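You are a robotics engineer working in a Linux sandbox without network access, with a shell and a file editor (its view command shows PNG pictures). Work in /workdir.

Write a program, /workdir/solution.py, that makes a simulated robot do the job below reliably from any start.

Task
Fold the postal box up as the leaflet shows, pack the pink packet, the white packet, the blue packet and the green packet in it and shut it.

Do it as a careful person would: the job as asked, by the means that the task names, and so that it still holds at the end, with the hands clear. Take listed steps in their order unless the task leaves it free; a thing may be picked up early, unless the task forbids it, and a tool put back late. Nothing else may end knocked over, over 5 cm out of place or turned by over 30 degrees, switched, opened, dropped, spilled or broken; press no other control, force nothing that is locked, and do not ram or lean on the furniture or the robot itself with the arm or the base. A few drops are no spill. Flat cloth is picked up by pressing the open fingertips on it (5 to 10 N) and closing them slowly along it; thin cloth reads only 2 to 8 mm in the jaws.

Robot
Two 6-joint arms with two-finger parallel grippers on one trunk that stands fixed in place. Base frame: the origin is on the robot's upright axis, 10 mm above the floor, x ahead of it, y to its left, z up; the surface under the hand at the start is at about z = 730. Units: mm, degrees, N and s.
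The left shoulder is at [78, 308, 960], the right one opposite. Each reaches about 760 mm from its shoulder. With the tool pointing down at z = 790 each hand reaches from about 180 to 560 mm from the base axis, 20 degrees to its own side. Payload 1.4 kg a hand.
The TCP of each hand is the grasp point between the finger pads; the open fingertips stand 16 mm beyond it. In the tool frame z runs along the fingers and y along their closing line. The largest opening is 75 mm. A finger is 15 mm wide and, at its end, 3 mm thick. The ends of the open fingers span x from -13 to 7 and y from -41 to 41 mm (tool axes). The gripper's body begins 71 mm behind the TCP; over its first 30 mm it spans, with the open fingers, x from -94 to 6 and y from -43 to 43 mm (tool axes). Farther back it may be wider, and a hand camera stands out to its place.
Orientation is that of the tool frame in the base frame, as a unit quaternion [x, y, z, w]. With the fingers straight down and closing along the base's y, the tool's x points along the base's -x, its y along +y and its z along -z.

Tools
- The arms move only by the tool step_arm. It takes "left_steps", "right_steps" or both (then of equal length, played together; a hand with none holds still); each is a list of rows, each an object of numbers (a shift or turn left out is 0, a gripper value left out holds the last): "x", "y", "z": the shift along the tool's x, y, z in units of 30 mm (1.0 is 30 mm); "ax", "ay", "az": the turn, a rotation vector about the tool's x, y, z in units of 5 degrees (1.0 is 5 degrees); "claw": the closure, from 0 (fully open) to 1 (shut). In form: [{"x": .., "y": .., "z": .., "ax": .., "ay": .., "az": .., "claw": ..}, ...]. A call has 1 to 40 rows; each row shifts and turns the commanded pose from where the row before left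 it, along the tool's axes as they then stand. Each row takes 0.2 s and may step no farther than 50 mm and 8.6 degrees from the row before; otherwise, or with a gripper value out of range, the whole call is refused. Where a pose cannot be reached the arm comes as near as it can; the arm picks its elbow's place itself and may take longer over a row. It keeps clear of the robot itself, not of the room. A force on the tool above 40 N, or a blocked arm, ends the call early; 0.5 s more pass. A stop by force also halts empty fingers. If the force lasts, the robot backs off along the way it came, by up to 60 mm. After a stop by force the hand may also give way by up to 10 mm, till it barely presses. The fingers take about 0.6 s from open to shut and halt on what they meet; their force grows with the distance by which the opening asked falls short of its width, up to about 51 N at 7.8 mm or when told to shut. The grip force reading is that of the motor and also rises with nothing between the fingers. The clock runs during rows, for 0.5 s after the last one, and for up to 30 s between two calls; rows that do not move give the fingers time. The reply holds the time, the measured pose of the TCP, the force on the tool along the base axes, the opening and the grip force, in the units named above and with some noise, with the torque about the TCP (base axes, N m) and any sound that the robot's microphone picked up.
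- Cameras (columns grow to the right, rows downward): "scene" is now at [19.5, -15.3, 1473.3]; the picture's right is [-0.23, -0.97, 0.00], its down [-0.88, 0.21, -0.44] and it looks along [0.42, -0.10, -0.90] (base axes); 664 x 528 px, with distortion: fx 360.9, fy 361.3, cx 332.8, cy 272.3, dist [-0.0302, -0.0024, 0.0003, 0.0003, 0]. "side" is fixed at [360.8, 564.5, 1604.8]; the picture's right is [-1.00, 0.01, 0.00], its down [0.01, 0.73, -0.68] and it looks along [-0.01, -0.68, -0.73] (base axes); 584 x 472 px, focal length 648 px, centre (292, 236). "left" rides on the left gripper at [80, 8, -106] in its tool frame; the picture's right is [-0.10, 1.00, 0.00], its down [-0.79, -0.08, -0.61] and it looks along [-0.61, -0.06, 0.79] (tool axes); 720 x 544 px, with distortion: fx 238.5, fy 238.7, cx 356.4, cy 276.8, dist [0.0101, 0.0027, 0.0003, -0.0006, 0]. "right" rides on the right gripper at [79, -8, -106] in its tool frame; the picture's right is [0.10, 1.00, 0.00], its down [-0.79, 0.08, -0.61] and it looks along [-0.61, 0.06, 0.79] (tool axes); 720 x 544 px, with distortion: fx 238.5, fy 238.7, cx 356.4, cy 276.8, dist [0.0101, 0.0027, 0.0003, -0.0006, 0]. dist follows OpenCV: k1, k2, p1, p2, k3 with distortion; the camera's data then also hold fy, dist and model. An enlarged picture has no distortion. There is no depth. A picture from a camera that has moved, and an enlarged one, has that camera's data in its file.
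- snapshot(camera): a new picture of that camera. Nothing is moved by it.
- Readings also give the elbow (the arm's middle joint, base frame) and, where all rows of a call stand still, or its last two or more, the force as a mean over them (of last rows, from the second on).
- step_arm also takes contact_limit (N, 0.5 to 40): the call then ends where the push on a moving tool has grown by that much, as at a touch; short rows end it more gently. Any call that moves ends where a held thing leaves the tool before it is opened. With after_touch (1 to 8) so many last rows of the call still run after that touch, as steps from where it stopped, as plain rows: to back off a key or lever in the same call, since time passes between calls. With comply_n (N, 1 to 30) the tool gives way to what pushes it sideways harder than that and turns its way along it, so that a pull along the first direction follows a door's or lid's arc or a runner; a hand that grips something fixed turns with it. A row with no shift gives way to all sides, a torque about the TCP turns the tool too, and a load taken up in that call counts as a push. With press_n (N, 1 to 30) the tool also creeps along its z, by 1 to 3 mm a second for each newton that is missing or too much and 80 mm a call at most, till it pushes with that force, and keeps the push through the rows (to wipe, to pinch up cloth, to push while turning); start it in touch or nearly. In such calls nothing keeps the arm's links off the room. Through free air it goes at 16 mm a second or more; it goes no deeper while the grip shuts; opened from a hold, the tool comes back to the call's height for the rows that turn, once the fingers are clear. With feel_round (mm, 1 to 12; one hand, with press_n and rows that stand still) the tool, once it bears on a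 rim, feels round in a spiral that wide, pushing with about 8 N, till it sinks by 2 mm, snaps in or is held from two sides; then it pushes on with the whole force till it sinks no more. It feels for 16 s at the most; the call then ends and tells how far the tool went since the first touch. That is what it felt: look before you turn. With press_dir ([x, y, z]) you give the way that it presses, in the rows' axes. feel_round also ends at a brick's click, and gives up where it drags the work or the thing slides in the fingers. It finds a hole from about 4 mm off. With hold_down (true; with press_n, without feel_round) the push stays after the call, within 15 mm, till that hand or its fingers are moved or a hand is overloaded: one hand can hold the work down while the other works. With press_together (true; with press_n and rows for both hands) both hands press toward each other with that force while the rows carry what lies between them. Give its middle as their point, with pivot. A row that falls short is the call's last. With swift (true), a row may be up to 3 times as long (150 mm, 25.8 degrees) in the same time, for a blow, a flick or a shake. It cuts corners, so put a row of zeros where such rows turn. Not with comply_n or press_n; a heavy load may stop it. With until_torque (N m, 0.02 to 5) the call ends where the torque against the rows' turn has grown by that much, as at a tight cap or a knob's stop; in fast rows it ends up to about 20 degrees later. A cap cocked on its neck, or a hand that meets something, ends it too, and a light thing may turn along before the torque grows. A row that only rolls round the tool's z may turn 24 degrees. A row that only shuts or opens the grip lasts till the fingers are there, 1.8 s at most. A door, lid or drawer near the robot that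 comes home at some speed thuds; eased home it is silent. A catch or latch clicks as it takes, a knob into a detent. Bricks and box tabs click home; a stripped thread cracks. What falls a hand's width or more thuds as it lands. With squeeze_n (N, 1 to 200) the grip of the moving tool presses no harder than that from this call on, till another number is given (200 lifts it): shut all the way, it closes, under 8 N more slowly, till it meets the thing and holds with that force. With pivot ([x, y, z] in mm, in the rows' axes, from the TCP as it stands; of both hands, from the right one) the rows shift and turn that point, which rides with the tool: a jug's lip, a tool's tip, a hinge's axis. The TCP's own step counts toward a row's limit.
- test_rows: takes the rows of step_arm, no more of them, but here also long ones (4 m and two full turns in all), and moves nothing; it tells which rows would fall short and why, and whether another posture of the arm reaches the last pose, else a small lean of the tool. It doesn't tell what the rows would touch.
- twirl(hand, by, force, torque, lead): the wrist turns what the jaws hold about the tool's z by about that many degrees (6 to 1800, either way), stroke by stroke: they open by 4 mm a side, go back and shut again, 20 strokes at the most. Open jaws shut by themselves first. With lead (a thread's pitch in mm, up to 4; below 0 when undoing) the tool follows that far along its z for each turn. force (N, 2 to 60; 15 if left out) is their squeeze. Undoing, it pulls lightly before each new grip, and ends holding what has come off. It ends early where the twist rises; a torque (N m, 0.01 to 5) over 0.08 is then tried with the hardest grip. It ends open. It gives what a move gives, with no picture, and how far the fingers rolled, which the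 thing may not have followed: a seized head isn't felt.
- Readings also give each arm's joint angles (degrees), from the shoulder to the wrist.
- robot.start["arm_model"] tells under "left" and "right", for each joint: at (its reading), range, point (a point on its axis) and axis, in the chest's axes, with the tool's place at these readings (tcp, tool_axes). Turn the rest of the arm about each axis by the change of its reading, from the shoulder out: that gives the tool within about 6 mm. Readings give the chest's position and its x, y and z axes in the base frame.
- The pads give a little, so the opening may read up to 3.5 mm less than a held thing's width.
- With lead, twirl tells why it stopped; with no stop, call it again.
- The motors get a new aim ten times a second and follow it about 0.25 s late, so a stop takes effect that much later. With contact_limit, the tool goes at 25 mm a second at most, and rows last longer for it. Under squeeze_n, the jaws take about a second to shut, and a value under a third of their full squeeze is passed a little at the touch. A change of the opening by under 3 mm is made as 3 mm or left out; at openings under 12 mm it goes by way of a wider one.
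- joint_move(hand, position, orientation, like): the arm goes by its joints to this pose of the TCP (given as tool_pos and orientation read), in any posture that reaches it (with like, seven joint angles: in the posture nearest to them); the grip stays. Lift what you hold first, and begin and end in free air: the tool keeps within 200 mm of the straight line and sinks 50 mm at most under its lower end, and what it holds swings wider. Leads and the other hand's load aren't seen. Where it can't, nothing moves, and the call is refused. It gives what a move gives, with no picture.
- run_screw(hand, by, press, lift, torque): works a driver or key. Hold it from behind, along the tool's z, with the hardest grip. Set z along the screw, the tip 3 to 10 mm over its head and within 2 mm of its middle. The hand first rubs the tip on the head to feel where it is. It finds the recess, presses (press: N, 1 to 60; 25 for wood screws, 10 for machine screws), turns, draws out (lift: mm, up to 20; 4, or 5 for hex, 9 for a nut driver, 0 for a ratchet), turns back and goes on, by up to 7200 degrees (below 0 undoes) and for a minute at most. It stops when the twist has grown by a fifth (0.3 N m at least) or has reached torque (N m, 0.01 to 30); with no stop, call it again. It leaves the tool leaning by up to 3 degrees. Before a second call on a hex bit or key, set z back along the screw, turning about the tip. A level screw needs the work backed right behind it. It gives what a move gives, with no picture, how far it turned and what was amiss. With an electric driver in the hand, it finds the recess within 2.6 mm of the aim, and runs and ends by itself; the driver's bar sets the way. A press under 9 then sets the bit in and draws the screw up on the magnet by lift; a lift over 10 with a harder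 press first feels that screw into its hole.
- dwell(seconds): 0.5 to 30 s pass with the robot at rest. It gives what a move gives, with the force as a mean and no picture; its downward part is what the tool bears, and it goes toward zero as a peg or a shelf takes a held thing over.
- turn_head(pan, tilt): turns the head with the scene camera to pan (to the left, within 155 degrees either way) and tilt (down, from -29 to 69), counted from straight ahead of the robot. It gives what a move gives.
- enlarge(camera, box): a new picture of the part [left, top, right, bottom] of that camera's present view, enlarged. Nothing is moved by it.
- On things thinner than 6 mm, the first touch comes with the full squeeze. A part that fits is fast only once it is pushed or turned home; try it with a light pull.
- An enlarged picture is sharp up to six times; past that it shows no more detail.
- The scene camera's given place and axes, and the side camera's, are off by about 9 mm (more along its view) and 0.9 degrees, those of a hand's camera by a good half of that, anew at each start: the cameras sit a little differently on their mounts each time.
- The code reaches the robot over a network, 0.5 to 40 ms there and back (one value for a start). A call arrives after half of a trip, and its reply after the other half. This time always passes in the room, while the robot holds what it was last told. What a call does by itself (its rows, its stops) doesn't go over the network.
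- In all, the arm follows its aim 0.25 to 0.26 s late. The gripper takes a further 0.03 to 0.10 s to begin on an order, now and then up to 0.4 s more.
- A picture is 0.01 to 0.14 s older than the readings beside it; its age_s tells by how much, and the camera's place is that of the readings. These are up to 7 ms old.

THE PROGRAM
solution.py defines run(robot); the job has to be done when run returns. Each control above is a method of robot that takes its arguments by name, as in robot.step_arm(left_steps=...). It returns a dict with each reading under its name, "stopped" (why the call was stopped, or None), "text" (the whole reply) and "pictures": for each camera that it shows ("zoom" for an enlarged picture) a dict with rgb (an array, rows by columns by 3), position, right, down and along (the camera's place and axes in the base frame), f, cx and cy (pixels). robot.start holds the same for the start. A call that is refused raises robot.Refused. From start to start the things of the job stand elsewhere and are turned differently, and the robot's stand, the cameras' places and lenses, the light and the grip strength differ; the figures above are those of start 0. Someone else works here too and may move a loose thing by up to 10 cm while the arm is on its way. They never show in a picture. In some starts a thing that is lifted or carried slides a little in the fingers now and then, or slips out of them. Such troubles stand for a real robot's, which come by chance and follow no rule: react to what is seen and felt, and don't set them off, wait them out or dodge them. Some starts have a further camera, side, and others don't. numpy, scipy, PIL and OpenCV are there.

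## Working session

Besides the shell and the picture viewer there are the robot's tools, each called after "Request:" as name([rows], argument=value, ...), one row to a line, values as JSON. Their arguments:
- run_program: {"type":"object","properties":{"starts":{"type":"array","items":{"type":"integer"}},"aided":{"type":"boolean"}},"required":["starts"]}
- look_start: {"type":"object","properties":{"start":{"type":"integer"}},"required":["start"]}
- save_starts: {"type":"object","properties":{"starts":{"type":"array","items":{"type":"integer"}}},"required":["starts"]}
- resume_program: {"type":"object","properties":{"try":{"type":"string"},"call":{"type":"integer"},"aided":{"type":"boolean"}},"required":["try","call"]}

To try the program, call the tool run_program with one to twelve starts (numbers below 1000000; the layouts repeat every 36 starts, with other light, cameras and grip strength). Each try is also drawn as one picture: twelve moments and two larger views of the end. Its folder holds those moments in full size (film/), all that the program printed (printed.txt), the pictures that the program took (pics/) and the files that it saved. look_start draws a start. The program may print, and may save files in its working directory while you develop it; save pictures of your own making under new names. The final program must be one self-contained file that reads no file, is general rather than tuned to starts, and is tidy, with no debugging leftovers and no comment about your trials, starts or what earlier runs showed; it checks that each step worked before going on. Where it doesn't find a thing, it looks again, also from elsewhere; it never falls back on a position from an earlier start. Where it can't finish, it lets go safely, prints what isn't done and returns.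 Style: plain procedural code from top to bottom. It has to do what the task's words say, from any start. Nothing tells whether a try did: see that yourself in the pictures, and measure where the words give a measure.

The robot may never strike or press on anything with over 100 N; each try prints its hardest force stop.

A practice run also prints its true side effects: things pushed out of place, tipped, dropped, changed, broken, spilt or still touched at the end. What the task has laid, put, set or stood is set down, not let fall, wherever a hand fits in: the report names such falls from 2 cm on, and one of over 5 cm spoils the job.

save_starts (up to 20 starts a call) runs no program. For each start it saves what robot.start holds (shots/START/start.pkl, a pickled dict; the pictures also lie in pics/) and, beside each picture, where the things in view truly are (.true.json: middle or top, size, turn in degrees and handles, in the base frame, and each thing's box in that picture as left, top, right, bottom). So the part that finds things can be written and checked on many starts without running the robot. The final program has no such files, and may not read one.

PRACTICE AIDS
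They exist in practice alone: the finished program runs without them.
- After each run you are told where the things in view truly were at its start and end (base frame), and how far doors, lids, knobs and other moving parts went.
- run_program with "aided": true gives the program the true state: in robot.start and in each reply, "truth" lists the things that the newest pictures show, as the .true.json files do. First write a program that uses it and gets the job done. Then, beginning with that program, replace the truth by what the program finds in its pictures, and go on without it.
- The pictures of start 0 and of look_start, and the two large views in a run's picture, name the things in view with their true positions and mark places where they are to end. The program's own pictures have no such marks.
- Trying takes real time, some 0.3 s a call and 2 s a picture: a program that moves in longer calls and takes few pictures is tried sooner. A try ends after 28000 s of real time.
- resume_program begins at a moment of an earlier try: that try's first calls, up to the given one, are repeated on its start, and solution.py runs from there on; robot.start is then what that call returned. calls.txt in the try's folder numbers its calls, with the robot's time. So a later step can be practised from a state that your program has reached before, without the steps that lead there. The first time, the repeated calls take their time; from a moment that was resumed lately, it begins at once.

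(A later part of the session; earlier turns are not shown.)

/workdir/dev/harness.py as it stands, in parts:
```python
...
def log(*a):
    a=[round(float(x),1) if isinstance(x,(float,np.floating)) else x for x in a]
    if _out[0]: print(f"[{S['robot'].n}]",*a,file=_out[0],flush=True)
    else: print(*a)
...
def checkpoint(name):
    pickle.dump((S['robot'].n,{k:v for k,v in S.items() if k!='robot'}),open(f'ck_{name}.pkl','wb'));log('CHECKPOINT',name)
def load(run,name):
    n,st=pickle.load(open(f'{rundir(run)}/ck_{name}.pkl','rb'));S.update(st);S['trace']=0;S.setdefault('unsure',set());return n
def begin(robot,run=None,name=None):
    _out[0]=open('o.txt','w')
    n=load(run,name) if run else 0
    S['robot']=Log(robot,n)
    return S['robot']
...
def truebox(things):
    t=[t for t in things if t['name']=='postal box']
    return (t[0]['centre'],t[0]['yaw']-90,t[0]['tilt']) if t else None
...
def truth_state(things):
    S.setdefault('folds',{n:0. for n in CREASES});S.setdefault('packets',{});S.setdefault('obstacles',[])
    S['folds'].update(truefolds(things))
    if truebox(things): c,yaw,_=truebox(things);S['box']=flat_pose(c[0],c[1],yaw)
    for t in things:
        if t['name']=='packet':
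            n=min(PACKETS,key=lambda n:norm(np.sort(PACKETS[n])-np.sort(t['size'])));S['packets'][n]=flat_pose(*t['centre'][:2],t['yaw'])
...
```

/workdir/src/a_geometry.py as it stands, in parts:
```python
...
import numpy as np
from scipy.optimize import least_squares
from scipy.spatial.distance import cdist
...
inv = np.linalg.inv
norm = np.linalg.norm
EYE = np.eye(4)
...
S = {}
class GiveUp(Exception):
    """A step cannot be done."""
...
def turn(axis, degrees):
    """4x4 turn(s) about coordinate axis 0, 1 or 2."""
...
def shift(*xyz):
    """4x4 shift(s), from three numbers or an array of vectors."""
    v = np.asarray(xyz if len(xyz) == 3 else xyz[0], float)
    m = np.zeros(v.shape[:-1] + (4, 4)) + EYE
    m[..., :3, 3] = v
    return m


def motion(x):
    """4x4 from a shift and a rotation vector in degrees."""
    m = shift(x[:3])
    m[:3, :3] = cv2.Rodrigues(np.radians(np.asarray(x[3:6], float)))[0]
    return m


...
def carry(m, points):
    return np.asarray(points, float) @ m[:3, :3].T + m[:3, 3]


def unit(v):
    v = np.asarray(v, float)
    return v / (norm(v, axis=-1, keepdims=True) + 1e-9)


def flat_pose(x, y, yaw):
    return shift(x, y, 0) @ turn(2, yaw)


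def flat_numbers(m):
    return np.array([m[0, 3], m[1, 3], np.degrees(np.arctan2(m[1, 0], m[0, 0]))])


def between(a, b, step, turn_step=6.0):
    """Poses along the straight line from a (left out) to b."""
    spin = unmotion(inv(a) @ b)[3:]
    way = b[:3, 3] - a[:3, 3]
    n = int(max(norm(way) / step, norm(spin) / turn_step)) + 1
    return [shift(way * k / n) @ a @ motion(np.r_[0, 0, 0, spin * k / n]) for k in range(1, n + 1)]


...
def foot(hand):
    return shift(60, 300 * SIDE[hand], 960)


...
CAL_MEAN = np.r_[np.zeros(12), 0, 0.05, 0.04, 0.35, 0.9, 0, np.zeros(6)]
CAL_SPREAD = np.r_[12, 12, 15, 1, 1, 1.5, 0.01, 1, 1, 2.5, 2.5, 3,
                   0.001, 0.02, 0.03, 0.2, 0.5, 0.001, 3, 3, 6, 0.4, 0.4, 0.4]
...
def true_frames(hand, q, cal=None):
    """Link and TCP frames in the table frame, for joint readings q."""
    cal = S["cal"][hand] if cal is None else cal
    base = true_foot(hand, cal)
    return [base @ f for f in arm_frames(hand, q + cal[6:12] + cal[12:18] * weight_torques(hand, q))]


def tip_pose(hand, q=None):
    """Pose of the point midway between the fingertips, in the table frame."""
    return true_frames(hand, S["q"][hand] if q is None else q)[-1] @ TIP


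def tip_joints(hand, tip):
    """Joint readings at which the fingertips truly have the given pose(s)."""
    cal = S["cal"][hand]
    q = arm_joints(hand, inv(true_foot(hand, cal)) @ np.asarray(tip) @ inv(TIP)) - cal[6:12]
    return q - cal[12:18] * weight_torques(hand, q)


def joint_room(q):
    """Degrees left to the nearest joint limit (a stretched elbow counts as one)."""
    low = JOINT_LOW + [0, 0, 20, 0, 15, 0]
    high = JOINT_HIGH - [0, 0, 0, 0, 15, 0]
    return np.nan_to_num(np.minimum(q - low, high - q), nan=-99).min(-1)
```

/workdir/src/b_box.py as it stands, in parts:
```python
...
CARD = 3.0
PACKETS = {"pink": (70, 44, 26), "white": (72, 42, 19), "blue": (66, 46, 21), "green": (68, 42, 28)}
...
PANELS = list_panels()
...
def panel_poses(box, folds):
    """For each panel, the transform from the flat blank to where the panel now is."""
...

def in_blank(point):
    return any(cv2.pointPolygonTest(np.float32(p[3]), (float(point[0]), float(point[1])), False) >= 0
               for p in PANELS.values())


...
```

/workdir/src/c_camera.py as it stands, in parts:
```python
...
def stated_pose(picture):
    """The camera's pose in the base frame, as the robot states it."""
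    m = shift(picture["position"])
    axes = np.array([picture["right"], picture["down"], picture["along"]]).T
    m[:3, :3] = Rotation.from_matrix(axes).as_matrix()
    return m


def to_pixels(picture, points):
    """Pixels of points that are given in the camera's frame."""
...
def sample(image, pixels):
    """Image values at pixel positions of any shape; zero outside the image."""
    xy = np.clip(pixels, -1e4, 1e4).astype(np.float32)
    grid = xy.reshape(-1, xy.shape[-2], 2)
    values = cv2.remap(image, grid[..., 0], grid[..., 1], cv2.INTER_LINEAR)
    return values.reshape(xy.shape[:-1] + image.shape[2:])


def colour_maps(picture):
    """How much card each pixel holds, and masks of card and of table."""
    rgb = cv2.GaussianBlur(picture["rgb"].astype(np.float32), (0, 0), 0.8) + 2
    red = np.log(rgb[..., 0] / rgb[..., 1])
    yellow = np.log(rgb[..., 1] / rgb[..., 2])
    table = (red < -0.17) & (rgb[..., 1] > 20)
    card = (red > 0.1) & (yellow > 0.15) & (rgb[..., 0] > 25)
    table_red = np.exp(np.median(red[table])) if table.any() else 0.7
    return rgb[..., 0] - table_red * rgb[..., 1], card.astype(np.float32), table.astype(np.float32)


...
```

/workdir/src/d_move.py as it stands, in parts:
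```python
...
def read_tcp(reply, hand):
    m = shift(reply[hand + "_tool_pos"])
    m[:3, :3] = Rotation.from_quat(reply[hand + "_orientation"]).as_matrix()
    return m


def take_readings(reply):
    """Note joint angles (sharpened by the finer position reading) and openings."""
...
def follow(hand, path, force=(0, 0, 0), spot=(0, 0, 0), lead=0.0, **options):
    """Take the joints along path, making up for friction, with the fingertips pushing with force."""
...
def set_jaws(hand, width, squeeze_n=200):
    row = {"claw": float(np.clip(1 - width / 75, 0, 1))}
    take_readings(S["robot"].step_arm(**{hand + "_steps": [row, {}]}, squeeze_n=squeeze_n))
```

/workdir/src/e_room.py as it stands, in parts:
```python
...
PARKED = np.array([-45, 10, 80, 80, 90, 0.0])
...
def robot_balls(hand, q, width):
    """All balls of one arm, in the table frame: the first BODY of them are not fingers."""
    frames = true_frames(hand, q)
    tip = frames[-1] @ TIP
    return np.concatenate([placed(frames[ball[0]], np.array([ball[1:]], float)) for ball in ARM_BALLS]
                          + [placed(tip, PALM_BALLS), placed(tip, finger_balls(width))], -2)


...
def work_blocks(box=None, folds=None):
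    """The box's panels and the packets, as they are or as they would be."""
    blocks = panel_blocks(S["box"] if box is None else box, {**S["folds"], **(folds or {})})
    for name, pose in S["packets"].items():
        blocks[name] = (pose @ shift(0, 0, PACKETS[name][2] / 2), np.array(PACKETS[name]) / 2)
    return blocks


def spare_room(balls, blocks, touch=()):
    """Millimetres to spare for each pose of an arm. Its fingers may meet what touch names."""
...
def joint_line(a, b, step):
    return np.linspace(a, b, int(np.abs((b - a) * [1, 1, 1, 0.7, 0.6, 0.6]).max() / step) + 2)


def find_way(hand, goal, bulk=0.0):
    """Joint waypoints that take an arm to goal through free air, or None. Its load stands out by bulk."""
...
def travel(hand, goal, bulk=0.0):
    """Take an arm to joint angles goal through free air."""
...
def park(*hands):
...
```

View /workdir/dev/a.png

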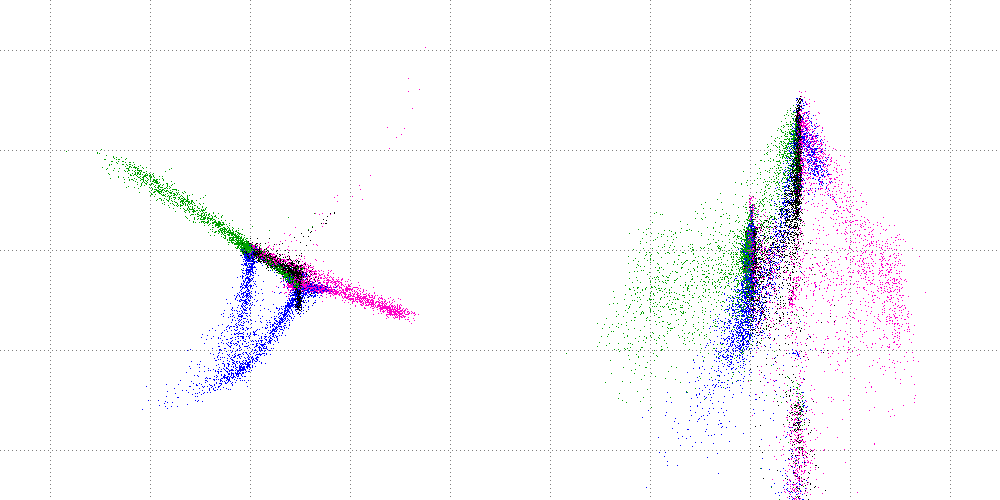

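```bash
cd /workdir && cp -r src dev/src_063 && python3 - <<'E'
import re
a=open('src/a_geometry.py').read()
a=a.replace('''    return np.asarray(points, float) @ m[:3, :3].T + m[:3, 3]
''','''    """Points under one transform, or under each of several."""
    return np.asarray(points, float) @ np.swapaxes(m[..., :3, :3], -1, -2) + (m[:3, 3] if m.ndim == 2 else m[..., None, :3, 3])
''')
a=a.replace('''    return shift(x, y, 0) @ turn(2, yaw)
''','''    return shift(np.stack([x, y, 0 * x], -1)) @ turn(2, yaw)
''')
a=a.replace('''def between(a''','''def grid(*axes):
    return np.stack(np.meshgrid(*axes, indexing="ij"), -1).reshape(-1, len(axes)).astype(float)


def between(a''')
a=a.replace("from scipy.optimize","from scipy import ndimage\nfrom scipy.optimize")
open('src/a_geometry.py','w').write(a)
b=open('src/b_box.py').read()
b=b[:b.index('def in_blank')]+'''def pose_stack(box, folds):
    return np.array(list(panel_poses(box, folds).values()))


def list_edges():
    """Frames along the panels' outlines in the flat blank (x along the edge, y outward), and the panel of each."""
    frames, owners = [], []
    for number, (_, _, _, outline) in enumerate(PANELS.values()):
        corners = np.array(outline, float)
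        for a, b in zip(corners, np.roll(corners, -1, 0)):
            length, way = norm(b - a), unit(b - a)
            for t in np.linspace(3, length - 3, int(length / 4)) if length > 9 else []:
                frames.append(shift(*a + way * t, CARD / 2) @ turn(2, np.degrees(np.arctan2(-way[1], -way[0]))))
                owners.append(number)
    return np.array(frames), np.array(owners)


def draw_blank():
    """The number of the panel at each millimetre of the flat blank, from (-400, -200) on."""
    numbers = np.full((400, 640), 255, np.uint8)
    for number, (_, _, _, outline) in enumerate(PANELS.values()):
        cv2.fillPoly(numbers, [np.int32(np.round(np.add(outline, (400, 200))))], number)
    return numbers


EDGES, EDGE_PANEL = list_edges()
BLANK = draw_blank()


def panel_hits(poses, points):
    """Where the ray from the origin through each point meets each panel: 1 is at the point, inf is a miss."""
    eye, goals = carry(inv(poses), [(0, 0, 0)]), carry(inv(poses), points)
    share = (CARD / 2 - eye[..., 2]) / (goals[..., 2] - eye[..., 2] + 1e-9)
    x, y = (np.clip(eye[..., i] + share * (goals[..., i] - eye[..., i]) + middle + 0.5, 0, size).astype(int)
            for i, middle, size in ((0, 400, 639), (1, 200, 399)))
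    return np.where((BLANK[y, x] == np.arange(len(poses))[:, None]) & (share > 0), share, np.inf)
'''
open('src/b_box.py','w').write(b)
c=open('src/c_camera.py').read()
c=c[:c.index('def colour_maps')]+'''# Log ratios of red to green and of green to blue, counted from the table's; tolerance; least log brightness.
HUES = {"table": (0, 0, 0.15, -1.3), "card": (0.44, 0.17, 0.18, -1.5), "white": (0.24, -0.15, 0.13, -0.1),
        "pink": (0.72, -0.3, 0.28, -1.5), "blue": (-0.2, -0.7, 0.45, -1.5), "green": (-0.6, 0.38, 0.48, -1.5)}


def colour_maps(picture):
    """A mask for each of the hues, and how much redder than the table each pixel is."""
    rgb = cv2.GaussianBlur(picture["rgb"].astype(np.float32), (0, 0), 0.8) + 2
    logs = np.log(np.dstack([rgb[..., :2] / rgb[..., 1:], rgb[..., 1]]))
    green = (logs[..., 1] - logs[..., 0] > 0.25) & (logs[..., 0] < -0.1) & (logs[..., 2] > 3)
    table = np.median(logs[green], 0) if green.mean() > 0.02 else np.float32([-0.25, 0.14, 4.4])
    red, yellow, light = np.moveaxis(logs - table, -1, 0)
    maps = {name: np.float32((np.hypot(red - a, yellow - b) < spread) & (light > least))
            for name, (a, b, spread, least) in HUES.items()}
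    return {**maps, "redness": rgb[..., 0] - np.exp(table[0]) * rgb[..., 1], "light": light}


def free_edges(poses):
    """Numbers of the edge frames that a camera at the origin sees against what lies beyond the box."""
    frames = poses[EDGE_PANEL] @ EDGES
    across = unit(np.cross(frames[:, :3, 0], frames[:, :3, 3]))
    across *= np.sign((across * frames[:, :3, 1]).sum(1))[:, None]
    return np.flatnonzero(np.all([np.isinf(panel_hits(poses, frames[:, :3, 3] + d * across)).all(0) for d in (2.5, 5, 8)], 0))


def trace_rim(picture, maps, poses, edges, reach):
    """Where card meets table near those edges. Gives their panels, their points in the flat blank, the pixels
    found and the outward normals there."""
    frames = poses[EDGE_PANEL[edges]] @ EDGES[edges]
    along, outward, normal, middle = np.moveaxis(frames[:, :3], -1, 0)
    half = -CARD / 2 * np.sign((middle * normal).sum(1))[:, None]
    points = middle + half * normal
    at = to_pixels(picture, points)
    out = unit((to_pixels(picture, points + along) - at)[:, ::-1] * [1, -1])
    out *= np.sign(((to_pixels(picture, points + outward) - at) * out).sum(1))[:, None]
    thick = np.maximum(((to_pixels(picture, middle - half * normal) - at) * out).sum(1), 0)
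    steps = np.arange(-reach, reach + 0.1, 0.5)
    n = out[:, None]
    line = at[:, None] + steps[:, None] * n
    drop = sample(maps["redness"], line - 0.75 * n) - sample(maps["redness"], line + 0.75 * n)
    fits = (sample(maps["card"], line - 2.5 * n) > 0.9) & (sample(maps["table"], line + (3 + thick[:, None, None]) * n) > 0.9)
    score = drop * fits * (1 - 0.5 * np.abs(steps) / reach)
    i = np.arange(len(at))
    j = np.clip(score.argmax(1), 1, len(steps) - 2)
    for _ in range(2):
        j = np.clip(j + (drop[i, j + 1] > drop[i, j]) - (drop[i, j - 1] > drop[i, j]).astype(int), 1, len(steps) - 2)
    peak = (drop[i, j + 1] - drop[i, j - 1]) / (2 * drop[i, j] - drop[i, j + 1] - drop[i, j - 1] + 1e-6)
    found = at + (steps[j] + 0.25 * np.clip(peak, -1, 1))[:, None] * out
    good = (score[i, j] > 1.5) & (points[:, 2] > 20)
    return EDGE_PANEL[edges][good], (EDGES[edges, :, 3] + half * (0, 0, 1, 0))[good], found[good], out[good]


def rim_errors(picture, poses, traced):
    panels, points, found, out = traced
    return ((to_pixels(picture, (poses[panels] @ points[..., None])[:, :3, 0]) - found) * out).sum(1)


def fit_view(picture, view, reaches=(40, 30, 20, 12, 8, 5, 4)):
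    """Refine view (box to camera) by the panels that still lie flat; also gives the rim that agrees with it."""
    maps, poses = colour_maps(picture), pose_stack(EYE, S["folds"])
    edges = free_edges(view @ poses)
    edges = edges[poses[EDGE_PANEL[edges], 2, 2] > 0.9995]
    for reach in reaches:
        traced = trace_rim(picture, maps, view @ poses, edges, reach)
        fit = least_squares(lambda x: np.r_[rim_errors(picture, motion(x) @ view @ poses, traced), x * reach / 40],
                            np.zeros(6), loss="cauchy", f_scale=reach / 8, max_nfev=15)
        view = motion(fit.x) @ view
    agree = np.abs(rim_errors(picture, view @ poses, traced)) < 0.7
    return view, tuple(part[agree] for part in traced)


def hand_camera(hand, q, cal=None):
    """True pose of a hand's camera in the table frame."""
    cal = S["cal"][hand] if cal is None else cal
    return true_frames(hand, q, cal)[-1] @ S["mount"][hand] @ motion(cal[18:24])


def fit_arm(hand, sights):
    """Calibrate an arm from (joint readings, picture, traced rim, panel poses) of several views."""
    qs = np.array([sight[0] for sight in sights])

    def errors(x):
        cameras = inv(hand_camera(hand, qs + np.c_[x[24:] * 0.12, np.zeros((len(qs), 5))],
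                                  CAL_MEAN + CAL_SPREAD * x[:24]))
        return np.concatenate([rim_errors(picture, camera @ poses, traced) / 0.6
                               for camera, (_, picture, traced, poses) in zip(cameras, sights)] + [x])

    fit = least_squares(errors, np.r_[(S["cal"][hand] - CAL_MEAN) / CAL_SPREAD, np.zeros(len(qs))], method="lm")
    S["cal"][hand] = CAL_MEAN + CAL_SPREAD * fit.x[:24]
    return 0.6 * np.sqrt(np.mean(fit.fun[:-len(fit.x)] ** 2))


# ---------------------------------------------------------------- finding things with the scene camera

def search(picture, layers, points, weights, guesses, spread):
    """The flat pose, near one of the guesses (x, y, yaw), at which the points best agree with the layers of a
    picture, each point having a weight for each layer. Also gives the agreement."""
    rng = np.random.default_rng(0)
    layers = np.atleast_3d(cv2.GaussianBlur(np.dstack(layers), (0, 0), 1))
    for shrink in 0.65 ** np.arange(8):
        scores = np.concatenate([
            sample(layers, to_pixels(picture, carry(inv(S["scene"]) @ flat_pose(*some.T), points))).reshape(len(some), -1)
            @ np.ravel(weights) for some in np.array_split(guesses, len(guesses) // 500 + 1)])
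        best = guesses[np.argsort(-scores)[:12]]
        guesses = np.vstack([best, *best + rng.normal(size=(25, len(best), 3)) * spread * shrink])
    return flat_pose(*best[0]), scores.max()


def search_box(picture, maps, guesses):
    points = grid(np.arange(-420, 250, 18), np.arange(-216, 217, 18), [CARD])
    view = inv(S["scene"]) @ S["box"]
    inside = np.isfinite(panel_hits(pose_stack(view, S["folds"]), carry(view, points))).any(0)
    near = ndimage.binary_dilation(inside.reshape(-1, 25), iterations=2).ravel()
    return search(picture, [maps["card"] - maps["table"]], points[near], (2 * inside[near] - 1) / near.sum(), guesses, (15, 15, 5))


def search_packet(picture, maps, name):
    """A packet is a block of its colour with a white label on top, and table or card around it."""
    half = np.array(PACKETS[name]) / 2
    points = grid(np.arange(-55, 56, 5), np.arange(-45, 46, 5), [half[2]])
    beyond = (np.abs(points[:, :2]) - half[:2]).max(1)
    label = (np.abs(points[:, :2]) < (17, 12)).all(1)
    body, ring = (beyond < 0) & ~label, (beyond > 3) & (beyond < 18)
    points[label, 2] *= 2
    weights = np.c_[body / body.sum() - ring / ring.sum(), 0.5 * label / label.sum(), ring / ring.sum() - body / body.sum()]
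    spots = grid(np.arange(190, 900, 10), np.arange(-700, 700, 10), [half[2]])
    ground = maps["table"] + maps["card"]
    pixels = to_pixels(picture, carry(inv(S["scene"]), spots))
    blob = sample(cv2.blur(maps[name] - ground, (15, 15)) + cv2.blur(ground - maps[name], (45, 45)), pixels)
    guesses = np.vstack([grid([x], [y], np.arange(0, 180, 20)) for x, y, _ in spots[np.argsort(-blob)[:80]]])
    return search(picture, [maps[name], maps["white"], ground], points, weights / 2.5, guesses, (4, 4, 9))


def search_leaflet(picture, maps):
    """The leaflet is a board of 420 by 305 mm that leans back from its lower edge and faces the robot."""
    points = grid(np.arange(-262.5, 263, 21), np.r_[-40, -25, -8, 8, 25, 40:300:35], [0])
    board = (np.abs(points[:, 0]) < 210) & (points[:, 1] > 0)
    points[points[:, 1] > 0] = carry(turn(0, 60), points[points[:, 1] > 0])
    guesses = grid(np.arange(150, 900, 35), np.arange(-750, 750, 35), np.arange(-150, -29, 12))
    guesses[:, 2] += np.degrees(np.arctan2(guesses[:, 1], guesses[:, 0]))
    weights = np.c_[1 - 2 * board, 0.5 * board] / np.where(board, board.sum(), (~board).sum())[:, None]
    return search(picture, [maps["table"], maps["white"]], points, weights, guesses[norm(guesses[:, :2], axis=1) < 900], (15, 15, 5))
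'''
open('src/c_camera.py','w').write(c)
E
cat > dev/t_find.py <<'E'
exec(open('/workdir/dev/harness.py').read())
import json
ims=[]
for s in eval(sys.argv[1]):
    st=pickle.load(open(f'shots/{s}/start.pkl','rb'))
    th=json.load(open(f'shots/{s}/pics/000_side.true.json'))['things']
    S.clear();truth_state(th);B=S['box'];S['table_z']=truebox(th)[0][2]-1.5
    p=st['pictures']['scene'];S['scene']=shift(0,0,-740)@stated_pose(p);S['box']=flat_pose(400,0,0)
    t=time.time();maps=colour_maps(p)
    b,sc=search_box(p,maps,grid(np.arange(200,700,40),np.arange(-450,451,40),np.arange(0,360,15)));t1=time.time()
    view,tr=fit_view(p,inv(S['scene'])@b,(12,8,5,4,3));e=flat_numbers(inv(B)@b);S['scene']=B@inv(view);S['box']=B
    out=[]
    for n in PACKETS:
        P,k=search_packet(p,maps,n);d=flat_numbers(inv(S['packets'][n])@P);out.append(f'{k:.2f} {norm(d[:2]):.0f} {(d[2]+90)%180-90:.0f}')
    L,k=search_leaflet(p,maps)
    print(s,f'{sc:.2f}',e.round(),len(tr[0]),' | '.join(out),f'L {k:.2f}',flat_numbers(L).round(),f'{t1-t:.1f} {time.time()-t1:.1f}')
    im=p['rgb'][...,::-1].copy()
    cv2.polylines(im,[to_pixels(p,carry(inv(S['scene'])@L@turn(0,60),[(-210,0,0),(210,0,0),(210,305,0),(-210,305,0)])).astype('i4')],True,(0,0,255),2)
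    ims.append(cv2.resize(im[:400,200:],(232,200)))
while len(ims)%9: ims.append(ims[0]*0)
cv2.imwrite('dev/a.png',np.vstack([np.hstack(ims[i:i+9]) for i in range(0,len(ims),9)]))
E
python3 dev/t_find.py 'range(36)'
```

```text
0 0.54 [-25.  16.   0.] 204 0.81 2 -1 | 0.88 1 1 | 0.81 1 -4 | 0.71 4 4 L 1.06 [ 806.  251. -130.] 0.3 0.4
1 0.66 [-18. -11.   1.] 225 0.85 2 0 | 0.85 3 1 | 0.79 3 -1 | 0.72 1 2 L 0.84 [644. 403. -96.] 0.2 0.4
2 0.55 [-4. -6.  1.] 142 0.68 2 1 | 0.84 3 1 | 0.82 3 -1 | 0.69 3 -1 L 1.01 [ 921.  196. -135.] 0.2 0.3
3 0.74 [ 14. -18.   1.] 264 0.74 3 4 | 0.85 1 2 | 0.77 4 0 | 0.68 4 -1 L 1.06 [ 899.  141. -143.] 0.2 0.4
4 0.61 [-16. -35.   2.] 180 0.57 148 -85 | 0.84 1 0 | 0.79 3 -1 | 0.65 6 5 L 0.93 [ 538. -400. -143.] 0.2 0.4
5 0.77 [-5. -4.  1.] 264 0.73 0 2 | 0.61 790 10 | 0.57 2 -5 | 0.65 4 -1 L 0.81 [ 488. -346. -131.] 0.2 0.3
6 0.52 [-8.  6. -0.] 151 0.52 104 -15 | 0.80 2 -1 | 0.74 3 -2 | 0.66 4 0 L 0.86 [ 569. -196. -137.] 0.2 0.3
7 0.68 [-3.  4.  0.] 229 0.75 2 1 | 0.78 4 2 | 0.80 2 -1 | 0.65 4 0 L 1.07 [ 867.  185. -136.] 0.2 0.3
8 0.63 [ 1. -5.  2.] 208 0.55 237 -16 | 0.79 4 2 | 0.81 3 -3 | 0.67 3 -3 L 0.87 [ 502. -384. -146.] 0.2 0.3
9 0.63 [ -2. -11.   1.] 226 0.54 212 -1 | 0.81 5 2 | 0.62 5 5 | 0.67 2 -0 L 0.83 [ 549. -231. -120.] 0.2 0.3
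10 0.64 [-10.  -4.   2.] 221 0.81 1 -1 | 0.80 3 0 | 0.76 2 1 | 0.72 3 2 L 0.84 [ 518. -266. -129.] 0.2 0.3
11 0.60 [ 0. 16.  1.] 221 0.80 3 -1 | 0.86 5 -1 | 0.83 5 -2 | 0.70 3 -0 L 0.88 [ 484. -331. -133.] 0.2 0.3
12 0.59 [-2.  8.  1.] 206 0.74 2 2 | 0.83 2 -1 | 0.76 3 1 | 0.69 3 -1 L 0.95 [ 517. -261. -139.] 0.2 0.3
13 0.60 [ -5. -16.   1.] 173 0.67 2 2 | 0.62 565 17 | 0.76 3 -1 | 0.45 145 -38 L 0.83 [ 455. -298. -124.] 0.2 0.3
14 0.79 [-12.  12.   0.] 298 0.74 1 2 | 0.82 2 2 | 0.76 1 -2 | 0.66 4 -1 L 1.14 [ 486. -380. -133.] 0.2 0.3
15 0.71 [ 6. 19. -0.] 244 0.85 5 1 | 0.88 4 -0 | 0.79 3 -2 | 0.72 1 2 L 1.05 [928. 264. -84.] 0.2 0.3
16 0.69 [ 7. 14.  2.] 209 0.74 1 0 | 0.86 3 2 | 0.79 3 -2 | 0.67 3 3 L 1.00 [ 931.  208. -142.] 0.2 0.3
17 0.67 [ 12. -23.   1.] 207 0.54 126 -77 | 0.83 2 2 | 0.72 1 -2 | 0.67 4 3 L 0.83 [ 547. -357. -137.] 0.2 0.3
18 0.64 [ -5. -26.   2.] 241 0.66 3 -3 | 0.84 1 1 | 0.75 2 0 | 0.68 4 -0 L 0.86 [ 660. -173. -114.] 0.2 0.3
19 0.71 [-11.  13.   2.] 249 0.70 1 0 | 0.71 4 4 | 0.66 1 -1 | 0.66 2 2 L 0.79 [ 533. -432. -149.] 0.2 0.3
20 0.59 [ 1. -1.  1.] 303 0.46 205 31 | 0.77 4 1 | 0.65 6 -0 | 0.54 5 -3 L 0.79 [ 681. -191. -146.] 0.2 0.3
21 0.71 [ 2. 19.  0.] 297 0.79 3 0 | 0.86 2 2 | 0.81 2 1 | 0.69 5 1 L 0.87 [ 775. -161.  -77.] 0.2 0.3
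22 0.66 [-0.  6.  1.] 242 0.77 2 -3 | 0.84 4 1 | 0.73 3 2 | 0.54 239 33 L 1.00 [ 929.   84. -146.] 0.2 0.3
23 0.53 [-14.   0.   1.] 176 0.72 0 1 | 0.83 3 2 | 0.81 2 0 | 0.54 307 -67 L 0.99 [ 928.   86. -142.] 0.2 0.3
24 0.47 [-27.  14.   1.] 157 0.79 1 0 | 0.84 2 -1 | 0.79 2 0 | 0.70 3 2 L 1.04 [ 879.   24. -149.] 0.2 0.3
25 0.79 [-14.  10.   1.] 273 0.72 3 1 | 0.85 5 2 | 0.74 4 -3 | 0.64 5 -5 L 0.84 [ 654.  -82. -132.] 0.2 0.3
26 0.58 [-16.   0.   0.] 210 0.66 1 3 | 0.83 2 -1 | 0.59 1 -8 | 0.62 4 4 L 0.66 [ 478. -317. -132.] 0.2 0.3
27 0.61 [ 8. -6.  2.] 200 0.77 2 3 | 0.81 4 1 | 0.76 4 -3 | 0.67 3 3 L 1.07 [ 909.  136. -141.] 0.2 0.3
28 0.78 [-9. -0.  1.] 241 0.74 2 -0 | 0.86 3 -1 | 0.82 2 -1 | 0.70 1 0 L 1.04 [ 934.   27. -103.] 0.2 0.3
29 0.60 [-13.  -2.   1.] 191 0.62 3 4 | 0.60 339 65 | 0.77 4 -4 | 0.70 4 1 L 0.85 [ 526. -318. -136.] 0.2 0.3
30 0.47 [-2. -1.  1.] 155 0.76 3 -4 | 0.85 4 1 | 0.74 2 -2 | 0.61 9 -3 L 0.82 [ 445. -390. -128.] 0.2 0.3
31 0.71 [-10.  14.   0.] 244 0.53 141 -46 | 0.56 108 11 | 0.82 2 -1 | 0.65 6 2 L 0.80 [ 953. -150. -128.] 0.2 0.3
32 0.77 [-0. -6. -1.] 324 0.76 1 3 | 0.85 2 1 | 0.79 1 -1 | 0.65 4 1 L 0.95 [ 677.  443. -101.] 0.2 0.3
33 0.53 [-11.   1.  -0.] 198 0.77 4 -1 | 0.87 2 2 | 0.79 2 0 | 0.68 5 0 L 1.09 [ 924.   21. -148.] 0.2 0.3
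34 0.70 [ -6. -19.   2.] 207 0.80 1 -0 | 0.82 1 0 | 0.54 227 7 | 0.63 4 1 L 0.75 [ 623. -563. -146.] 0.2 0.3
35 0.80 [-25.  10.   1.] 312 0.56 121 31 | 0.82 2 -1 | 0.75 4 -0 | 0.70 3 2 L 1.22 [ 622. -170. -133.] 0.2 0.4
```

View /workdir/dev/a.png

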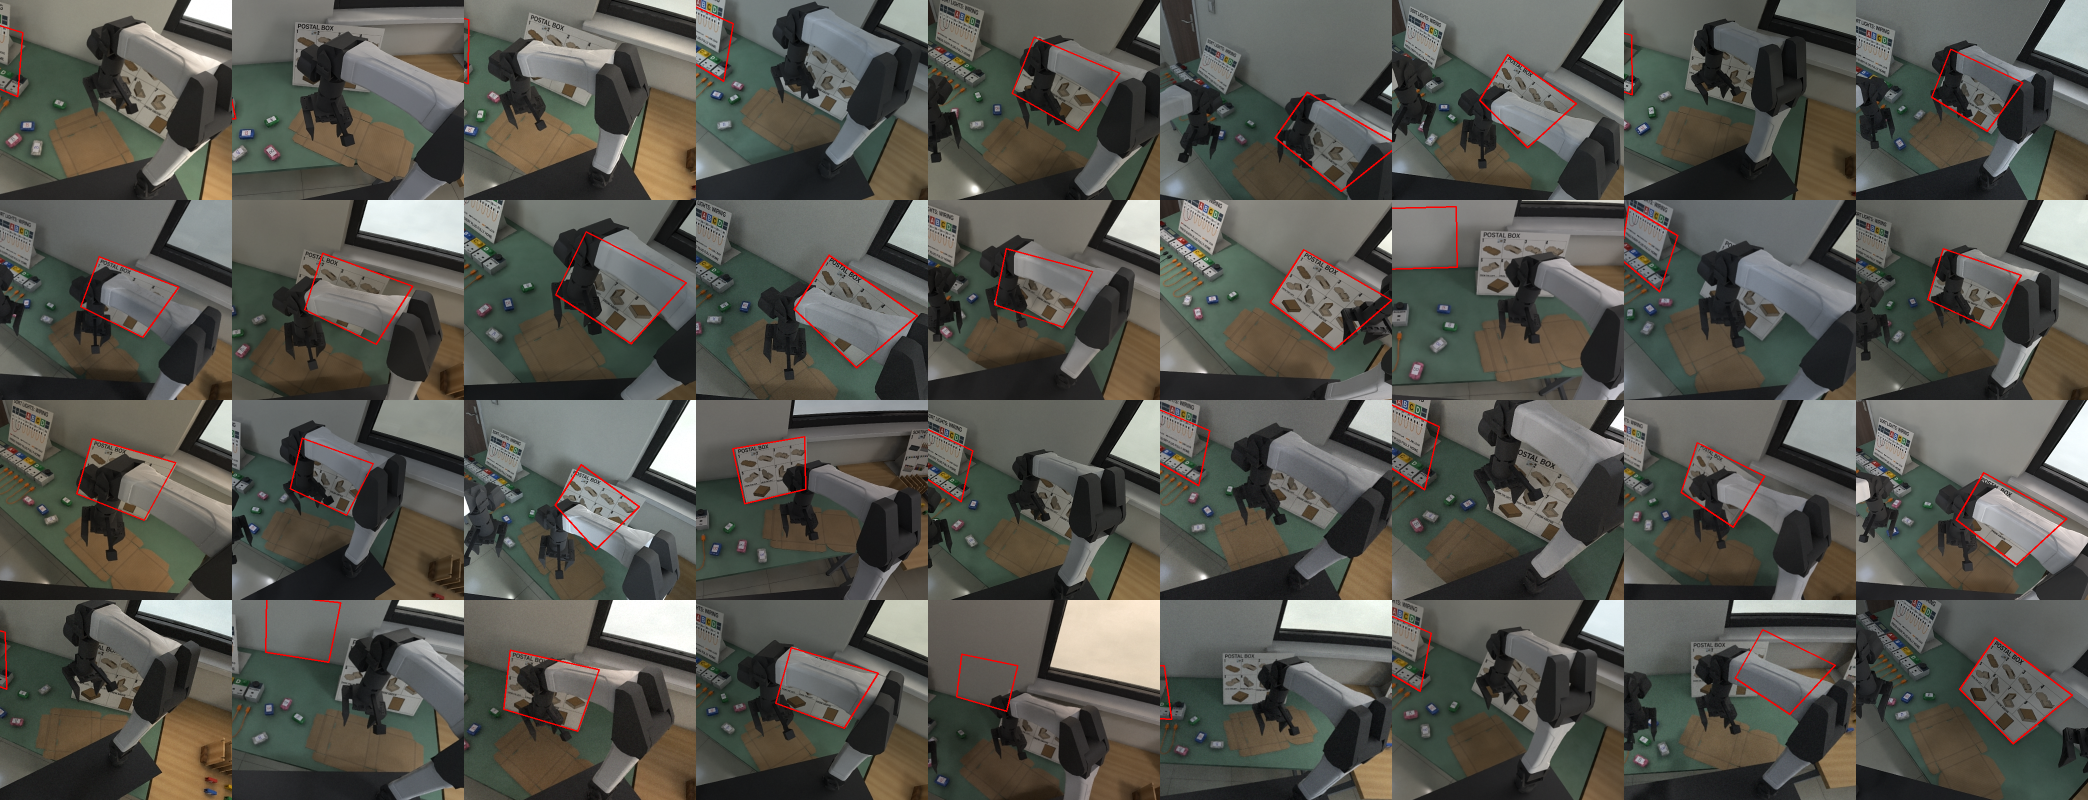

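```bash
cd /workdir && sed -i 's/^PARKED = .*/PARKED = np.array([-45, 0, 85, 82, 90, 0.0])/' src/e_room.py && python3 - <<'E'
c=open('src/c_camera.py').read()
c=c.replace('''    weights = np.c_[1 - 2 * board, 0.5 * board] / np.where(board, board.sum(), (~board).sum())[:, None]
    return search(picture, [maps["table"], maps["white"]], points, weights, guesses[norm(guesses[:, :2], axis=1) < 900], (15, 15, 5))
''','''    weights = np.c_[1 - 2 * board, 0.3 * board, 2 * board] / np.where(board, board.sum(), (~board).sum())[:, None]
    drawings = np.minimum(cv2.blur(maps["card"], (25, 25)), cv2.blur(maps["white"], (25, 25)))
    return search(picture, [maps["table"], maps["white"] + maps["card"], drawings], points, weights,
                  guesses[norm(guesses[:, :2], axis=1) < 900], (15, 15, 5))
''')
open('src/c_camera.py','w').write(c)
E
cat > src/f_start.py <<'E'
# ---------------------------------------------------------------- getting to know the place

def wake(robot):
    """Take the first readings and swing both arms up and out of the scene camera's view."""
    start = robot.start
    S.clear()
    S.update(robot=robot, q={}, width={}, unsure=set(), packets={}, obstacles=[], folds=dict.fromkeys(CREASES, 0.0),
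             cal=dict.fromkeys(SIDE, CAL_MEAN), aim={hand: read_tcp(start, hand) for hand in SIDE})
    S["mount"] = {hand: inv(S["aim"][hand]) @ stated_pose(start["pictures"][hand]) for hand in SIDE}
    take_readings(start)
    S["want"] = dict(S["q"])
    for hand in SIDE:
        raised = np.r_[S["q"][hand][0], PARKED[1:]]
        follow(hand, np.vstack([joint_line(S["q"][hand], raised, 4)[1:], joint_line(raised, PARKED, 4)[1:]]))
    robot.turn_head(pan=0, tilt=62)


def scene_picture():
    S["scene_picture"] = S["robot"].snapshot(camera="scene")["pictures"]["scene"]
    return S["scene_picture"]


def box_picture():
    """An enlarged picture of the part of the scene camera's view that holds the box."""
    height, width = S["scene_picture"]["rgb"].shape[:2]
    frames = pose_stack(inv(S["scene"]) @ S["box"], S["folds"])[EDGE_PANEL] @ EDGES
    pixels = to_pixels(S["scene_picture"], frames[:, :3, 3])
    half = np.array([width, height]) / 2 * min(((np.ptp(pixels, axis=0) + 36) / (width, height)).max(), 0.95)
    middle = np.clip((pixels.min(0) + pixels.max(0)) / 2, half + 1, (width - 2, height - 2) - half)
    return S["robot"].enlarge(camera="scene", box=np.r_[middle - half, middle + half].astype(int).tolist())["pictures"]["zoom"]


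def find_blank():
    """Find the flat blank. It also tells how high over the table the scene camera is, and how it is tilted."""
    for pan in (0, -20, 20):
        S["robot"].turn_head(pan=pan, tilt=62)
        picture = scene_picture()
        stated = stated_pose(picture)
        S["scene"], S["box"] = shift(0, 0, -735) @ stated, EYE
        S["box"], agreement = search_box(picture, colour_maps(picture),
                                         grid(np.arange(200, 700, 40), np.arange(-480, 481, 40), np.arange(0, 360, 15)))
        log("blank", agreement * 100)
        if agreement > 0.35:
            view, _ = fit_view(box_picture(), inv(S["scene"]) @ S["box"], (24, 16, 10, 6, 4, 3))
            scene = turn(2, flat_numbers(stated @ view)[2]) @ inv(view)
            S["table_z"] = stated[2, 3] - scene[2, 3]
            scene[:2, 3] = stated[:2, 3]
            S["scene"], S["box"] = scene, scene @ view
            return
    raise GiveUp("the flat box is not in sight")


def view_poses(hand):
    """Joint angles from which a hand's camera sees the blank: as unlike each other as can be."""
    rng = np.random.default_rng(0)
    middle = S["box"][:3, 3]
    toward = np.degrees(np.arctan2(*(middle - foot(hand)[:3, 3])[1::-1]))
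    lean, roll, spin, x, y, far = rng.uniform((-45, -40, -100, -130, -150, 180), (25, 40, 100, 130, 150, 290), (1200, 6)).T
    lies = turn(2, toward) @ turn(1, lean) @ turn(0, roll) @ turn(2, spin) @ turn(1, 180)
    tips = shift(middle + np.c_[x, y, 0 * x]) @ lies @ shift(np.outer(far, (0.3, 0, -0.95)) - (80, 0, -122))
    qs = tip_joints(hand, tips[(lies[:, 2] @ (0.3, 0, -0.95, 0) > 0.6) & (tips[:, 2, 3] > 55)])
    qs = qs[(joint_room(qs) > 5) & (qs[:, 2] > 40)]
    qs = qs[spare_room(robot_balls(hand, qs, 0), work_blocks()) > 40]
    chosen = [PARKED]
    for _ in range(min(11, len(qs))):
        chosen.append(qs[cdist(qs, chosen, "seuclidean", V=qs.var(0) + 1).min(1).argmax()])
    return sorted(chosen[1:], key=lambda q: q[5])


def calibrate(hand):
    """Learn where an arm's fingertips truly are from how its camera sees the blank's rim."""
    sights = []
    set_jaws(hand, 0)
    for q in view_poses(hand):
        if find_way(hand, q) is None:
            continue
        travel(hand, q)
        take_readings(S["robot"].dwell(seconds=0.5))
        picture = S["robot"].snapshot(camera=hand)["pictures"][hand]
        view, traced = fit_view(picture, inv(hand_camera(hand, S["q"][hand])) @ S["box"])
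        miss = (S["box"] @ inv(view) @ inv(hand_camera(hand, S["q"][hand])) @ tip_pose(hand) - tip_pose(hand))[:3, 3]
        before = S["cal"][hand]
        sights.append((S["q"][hand], picture, traced, pose_stack(S["box"], S["folds"])))
        if len(traced[0]) < 70 or (rms := fit_arm(hand, sights)) > 0.6:
            S["cal"][hand] = before
            sights.pop()
        log("cal", hand, len(traced[0]), miss, len(sights), locals().get("rms", 0) * 100)
    park(hand)
    return len(sights) >= 6
E
cat > solution.py <<'E'
exec(open('/workdir/dev/harness.py').read())
def run(robot):
    robot=begin(robot);wake(robot);find_blank()
    p=S['scene_picture'];maps=colour_maps(p)
    L,k=search_leaflet(p,maps);S['leaflet']=L;S['obstacles']=[(L@turn(0,60)@shift(0,152,-60),(210,152,60))]
    out=[]
    for n in PACKETS: S['packets'][n],s=search_packet(p,maps,n);out.append(round(s*100))
    log('box',flat_numbers(S['box']),S['table_z'],truebox(robot.truth),'leaflet',k*100,out)
    checkpoint('seen')
    for h in SIDE: calibrate(h);log(h,S['cal'][h])
    checkpoint('cal')
E
```

```text
(no output)
```

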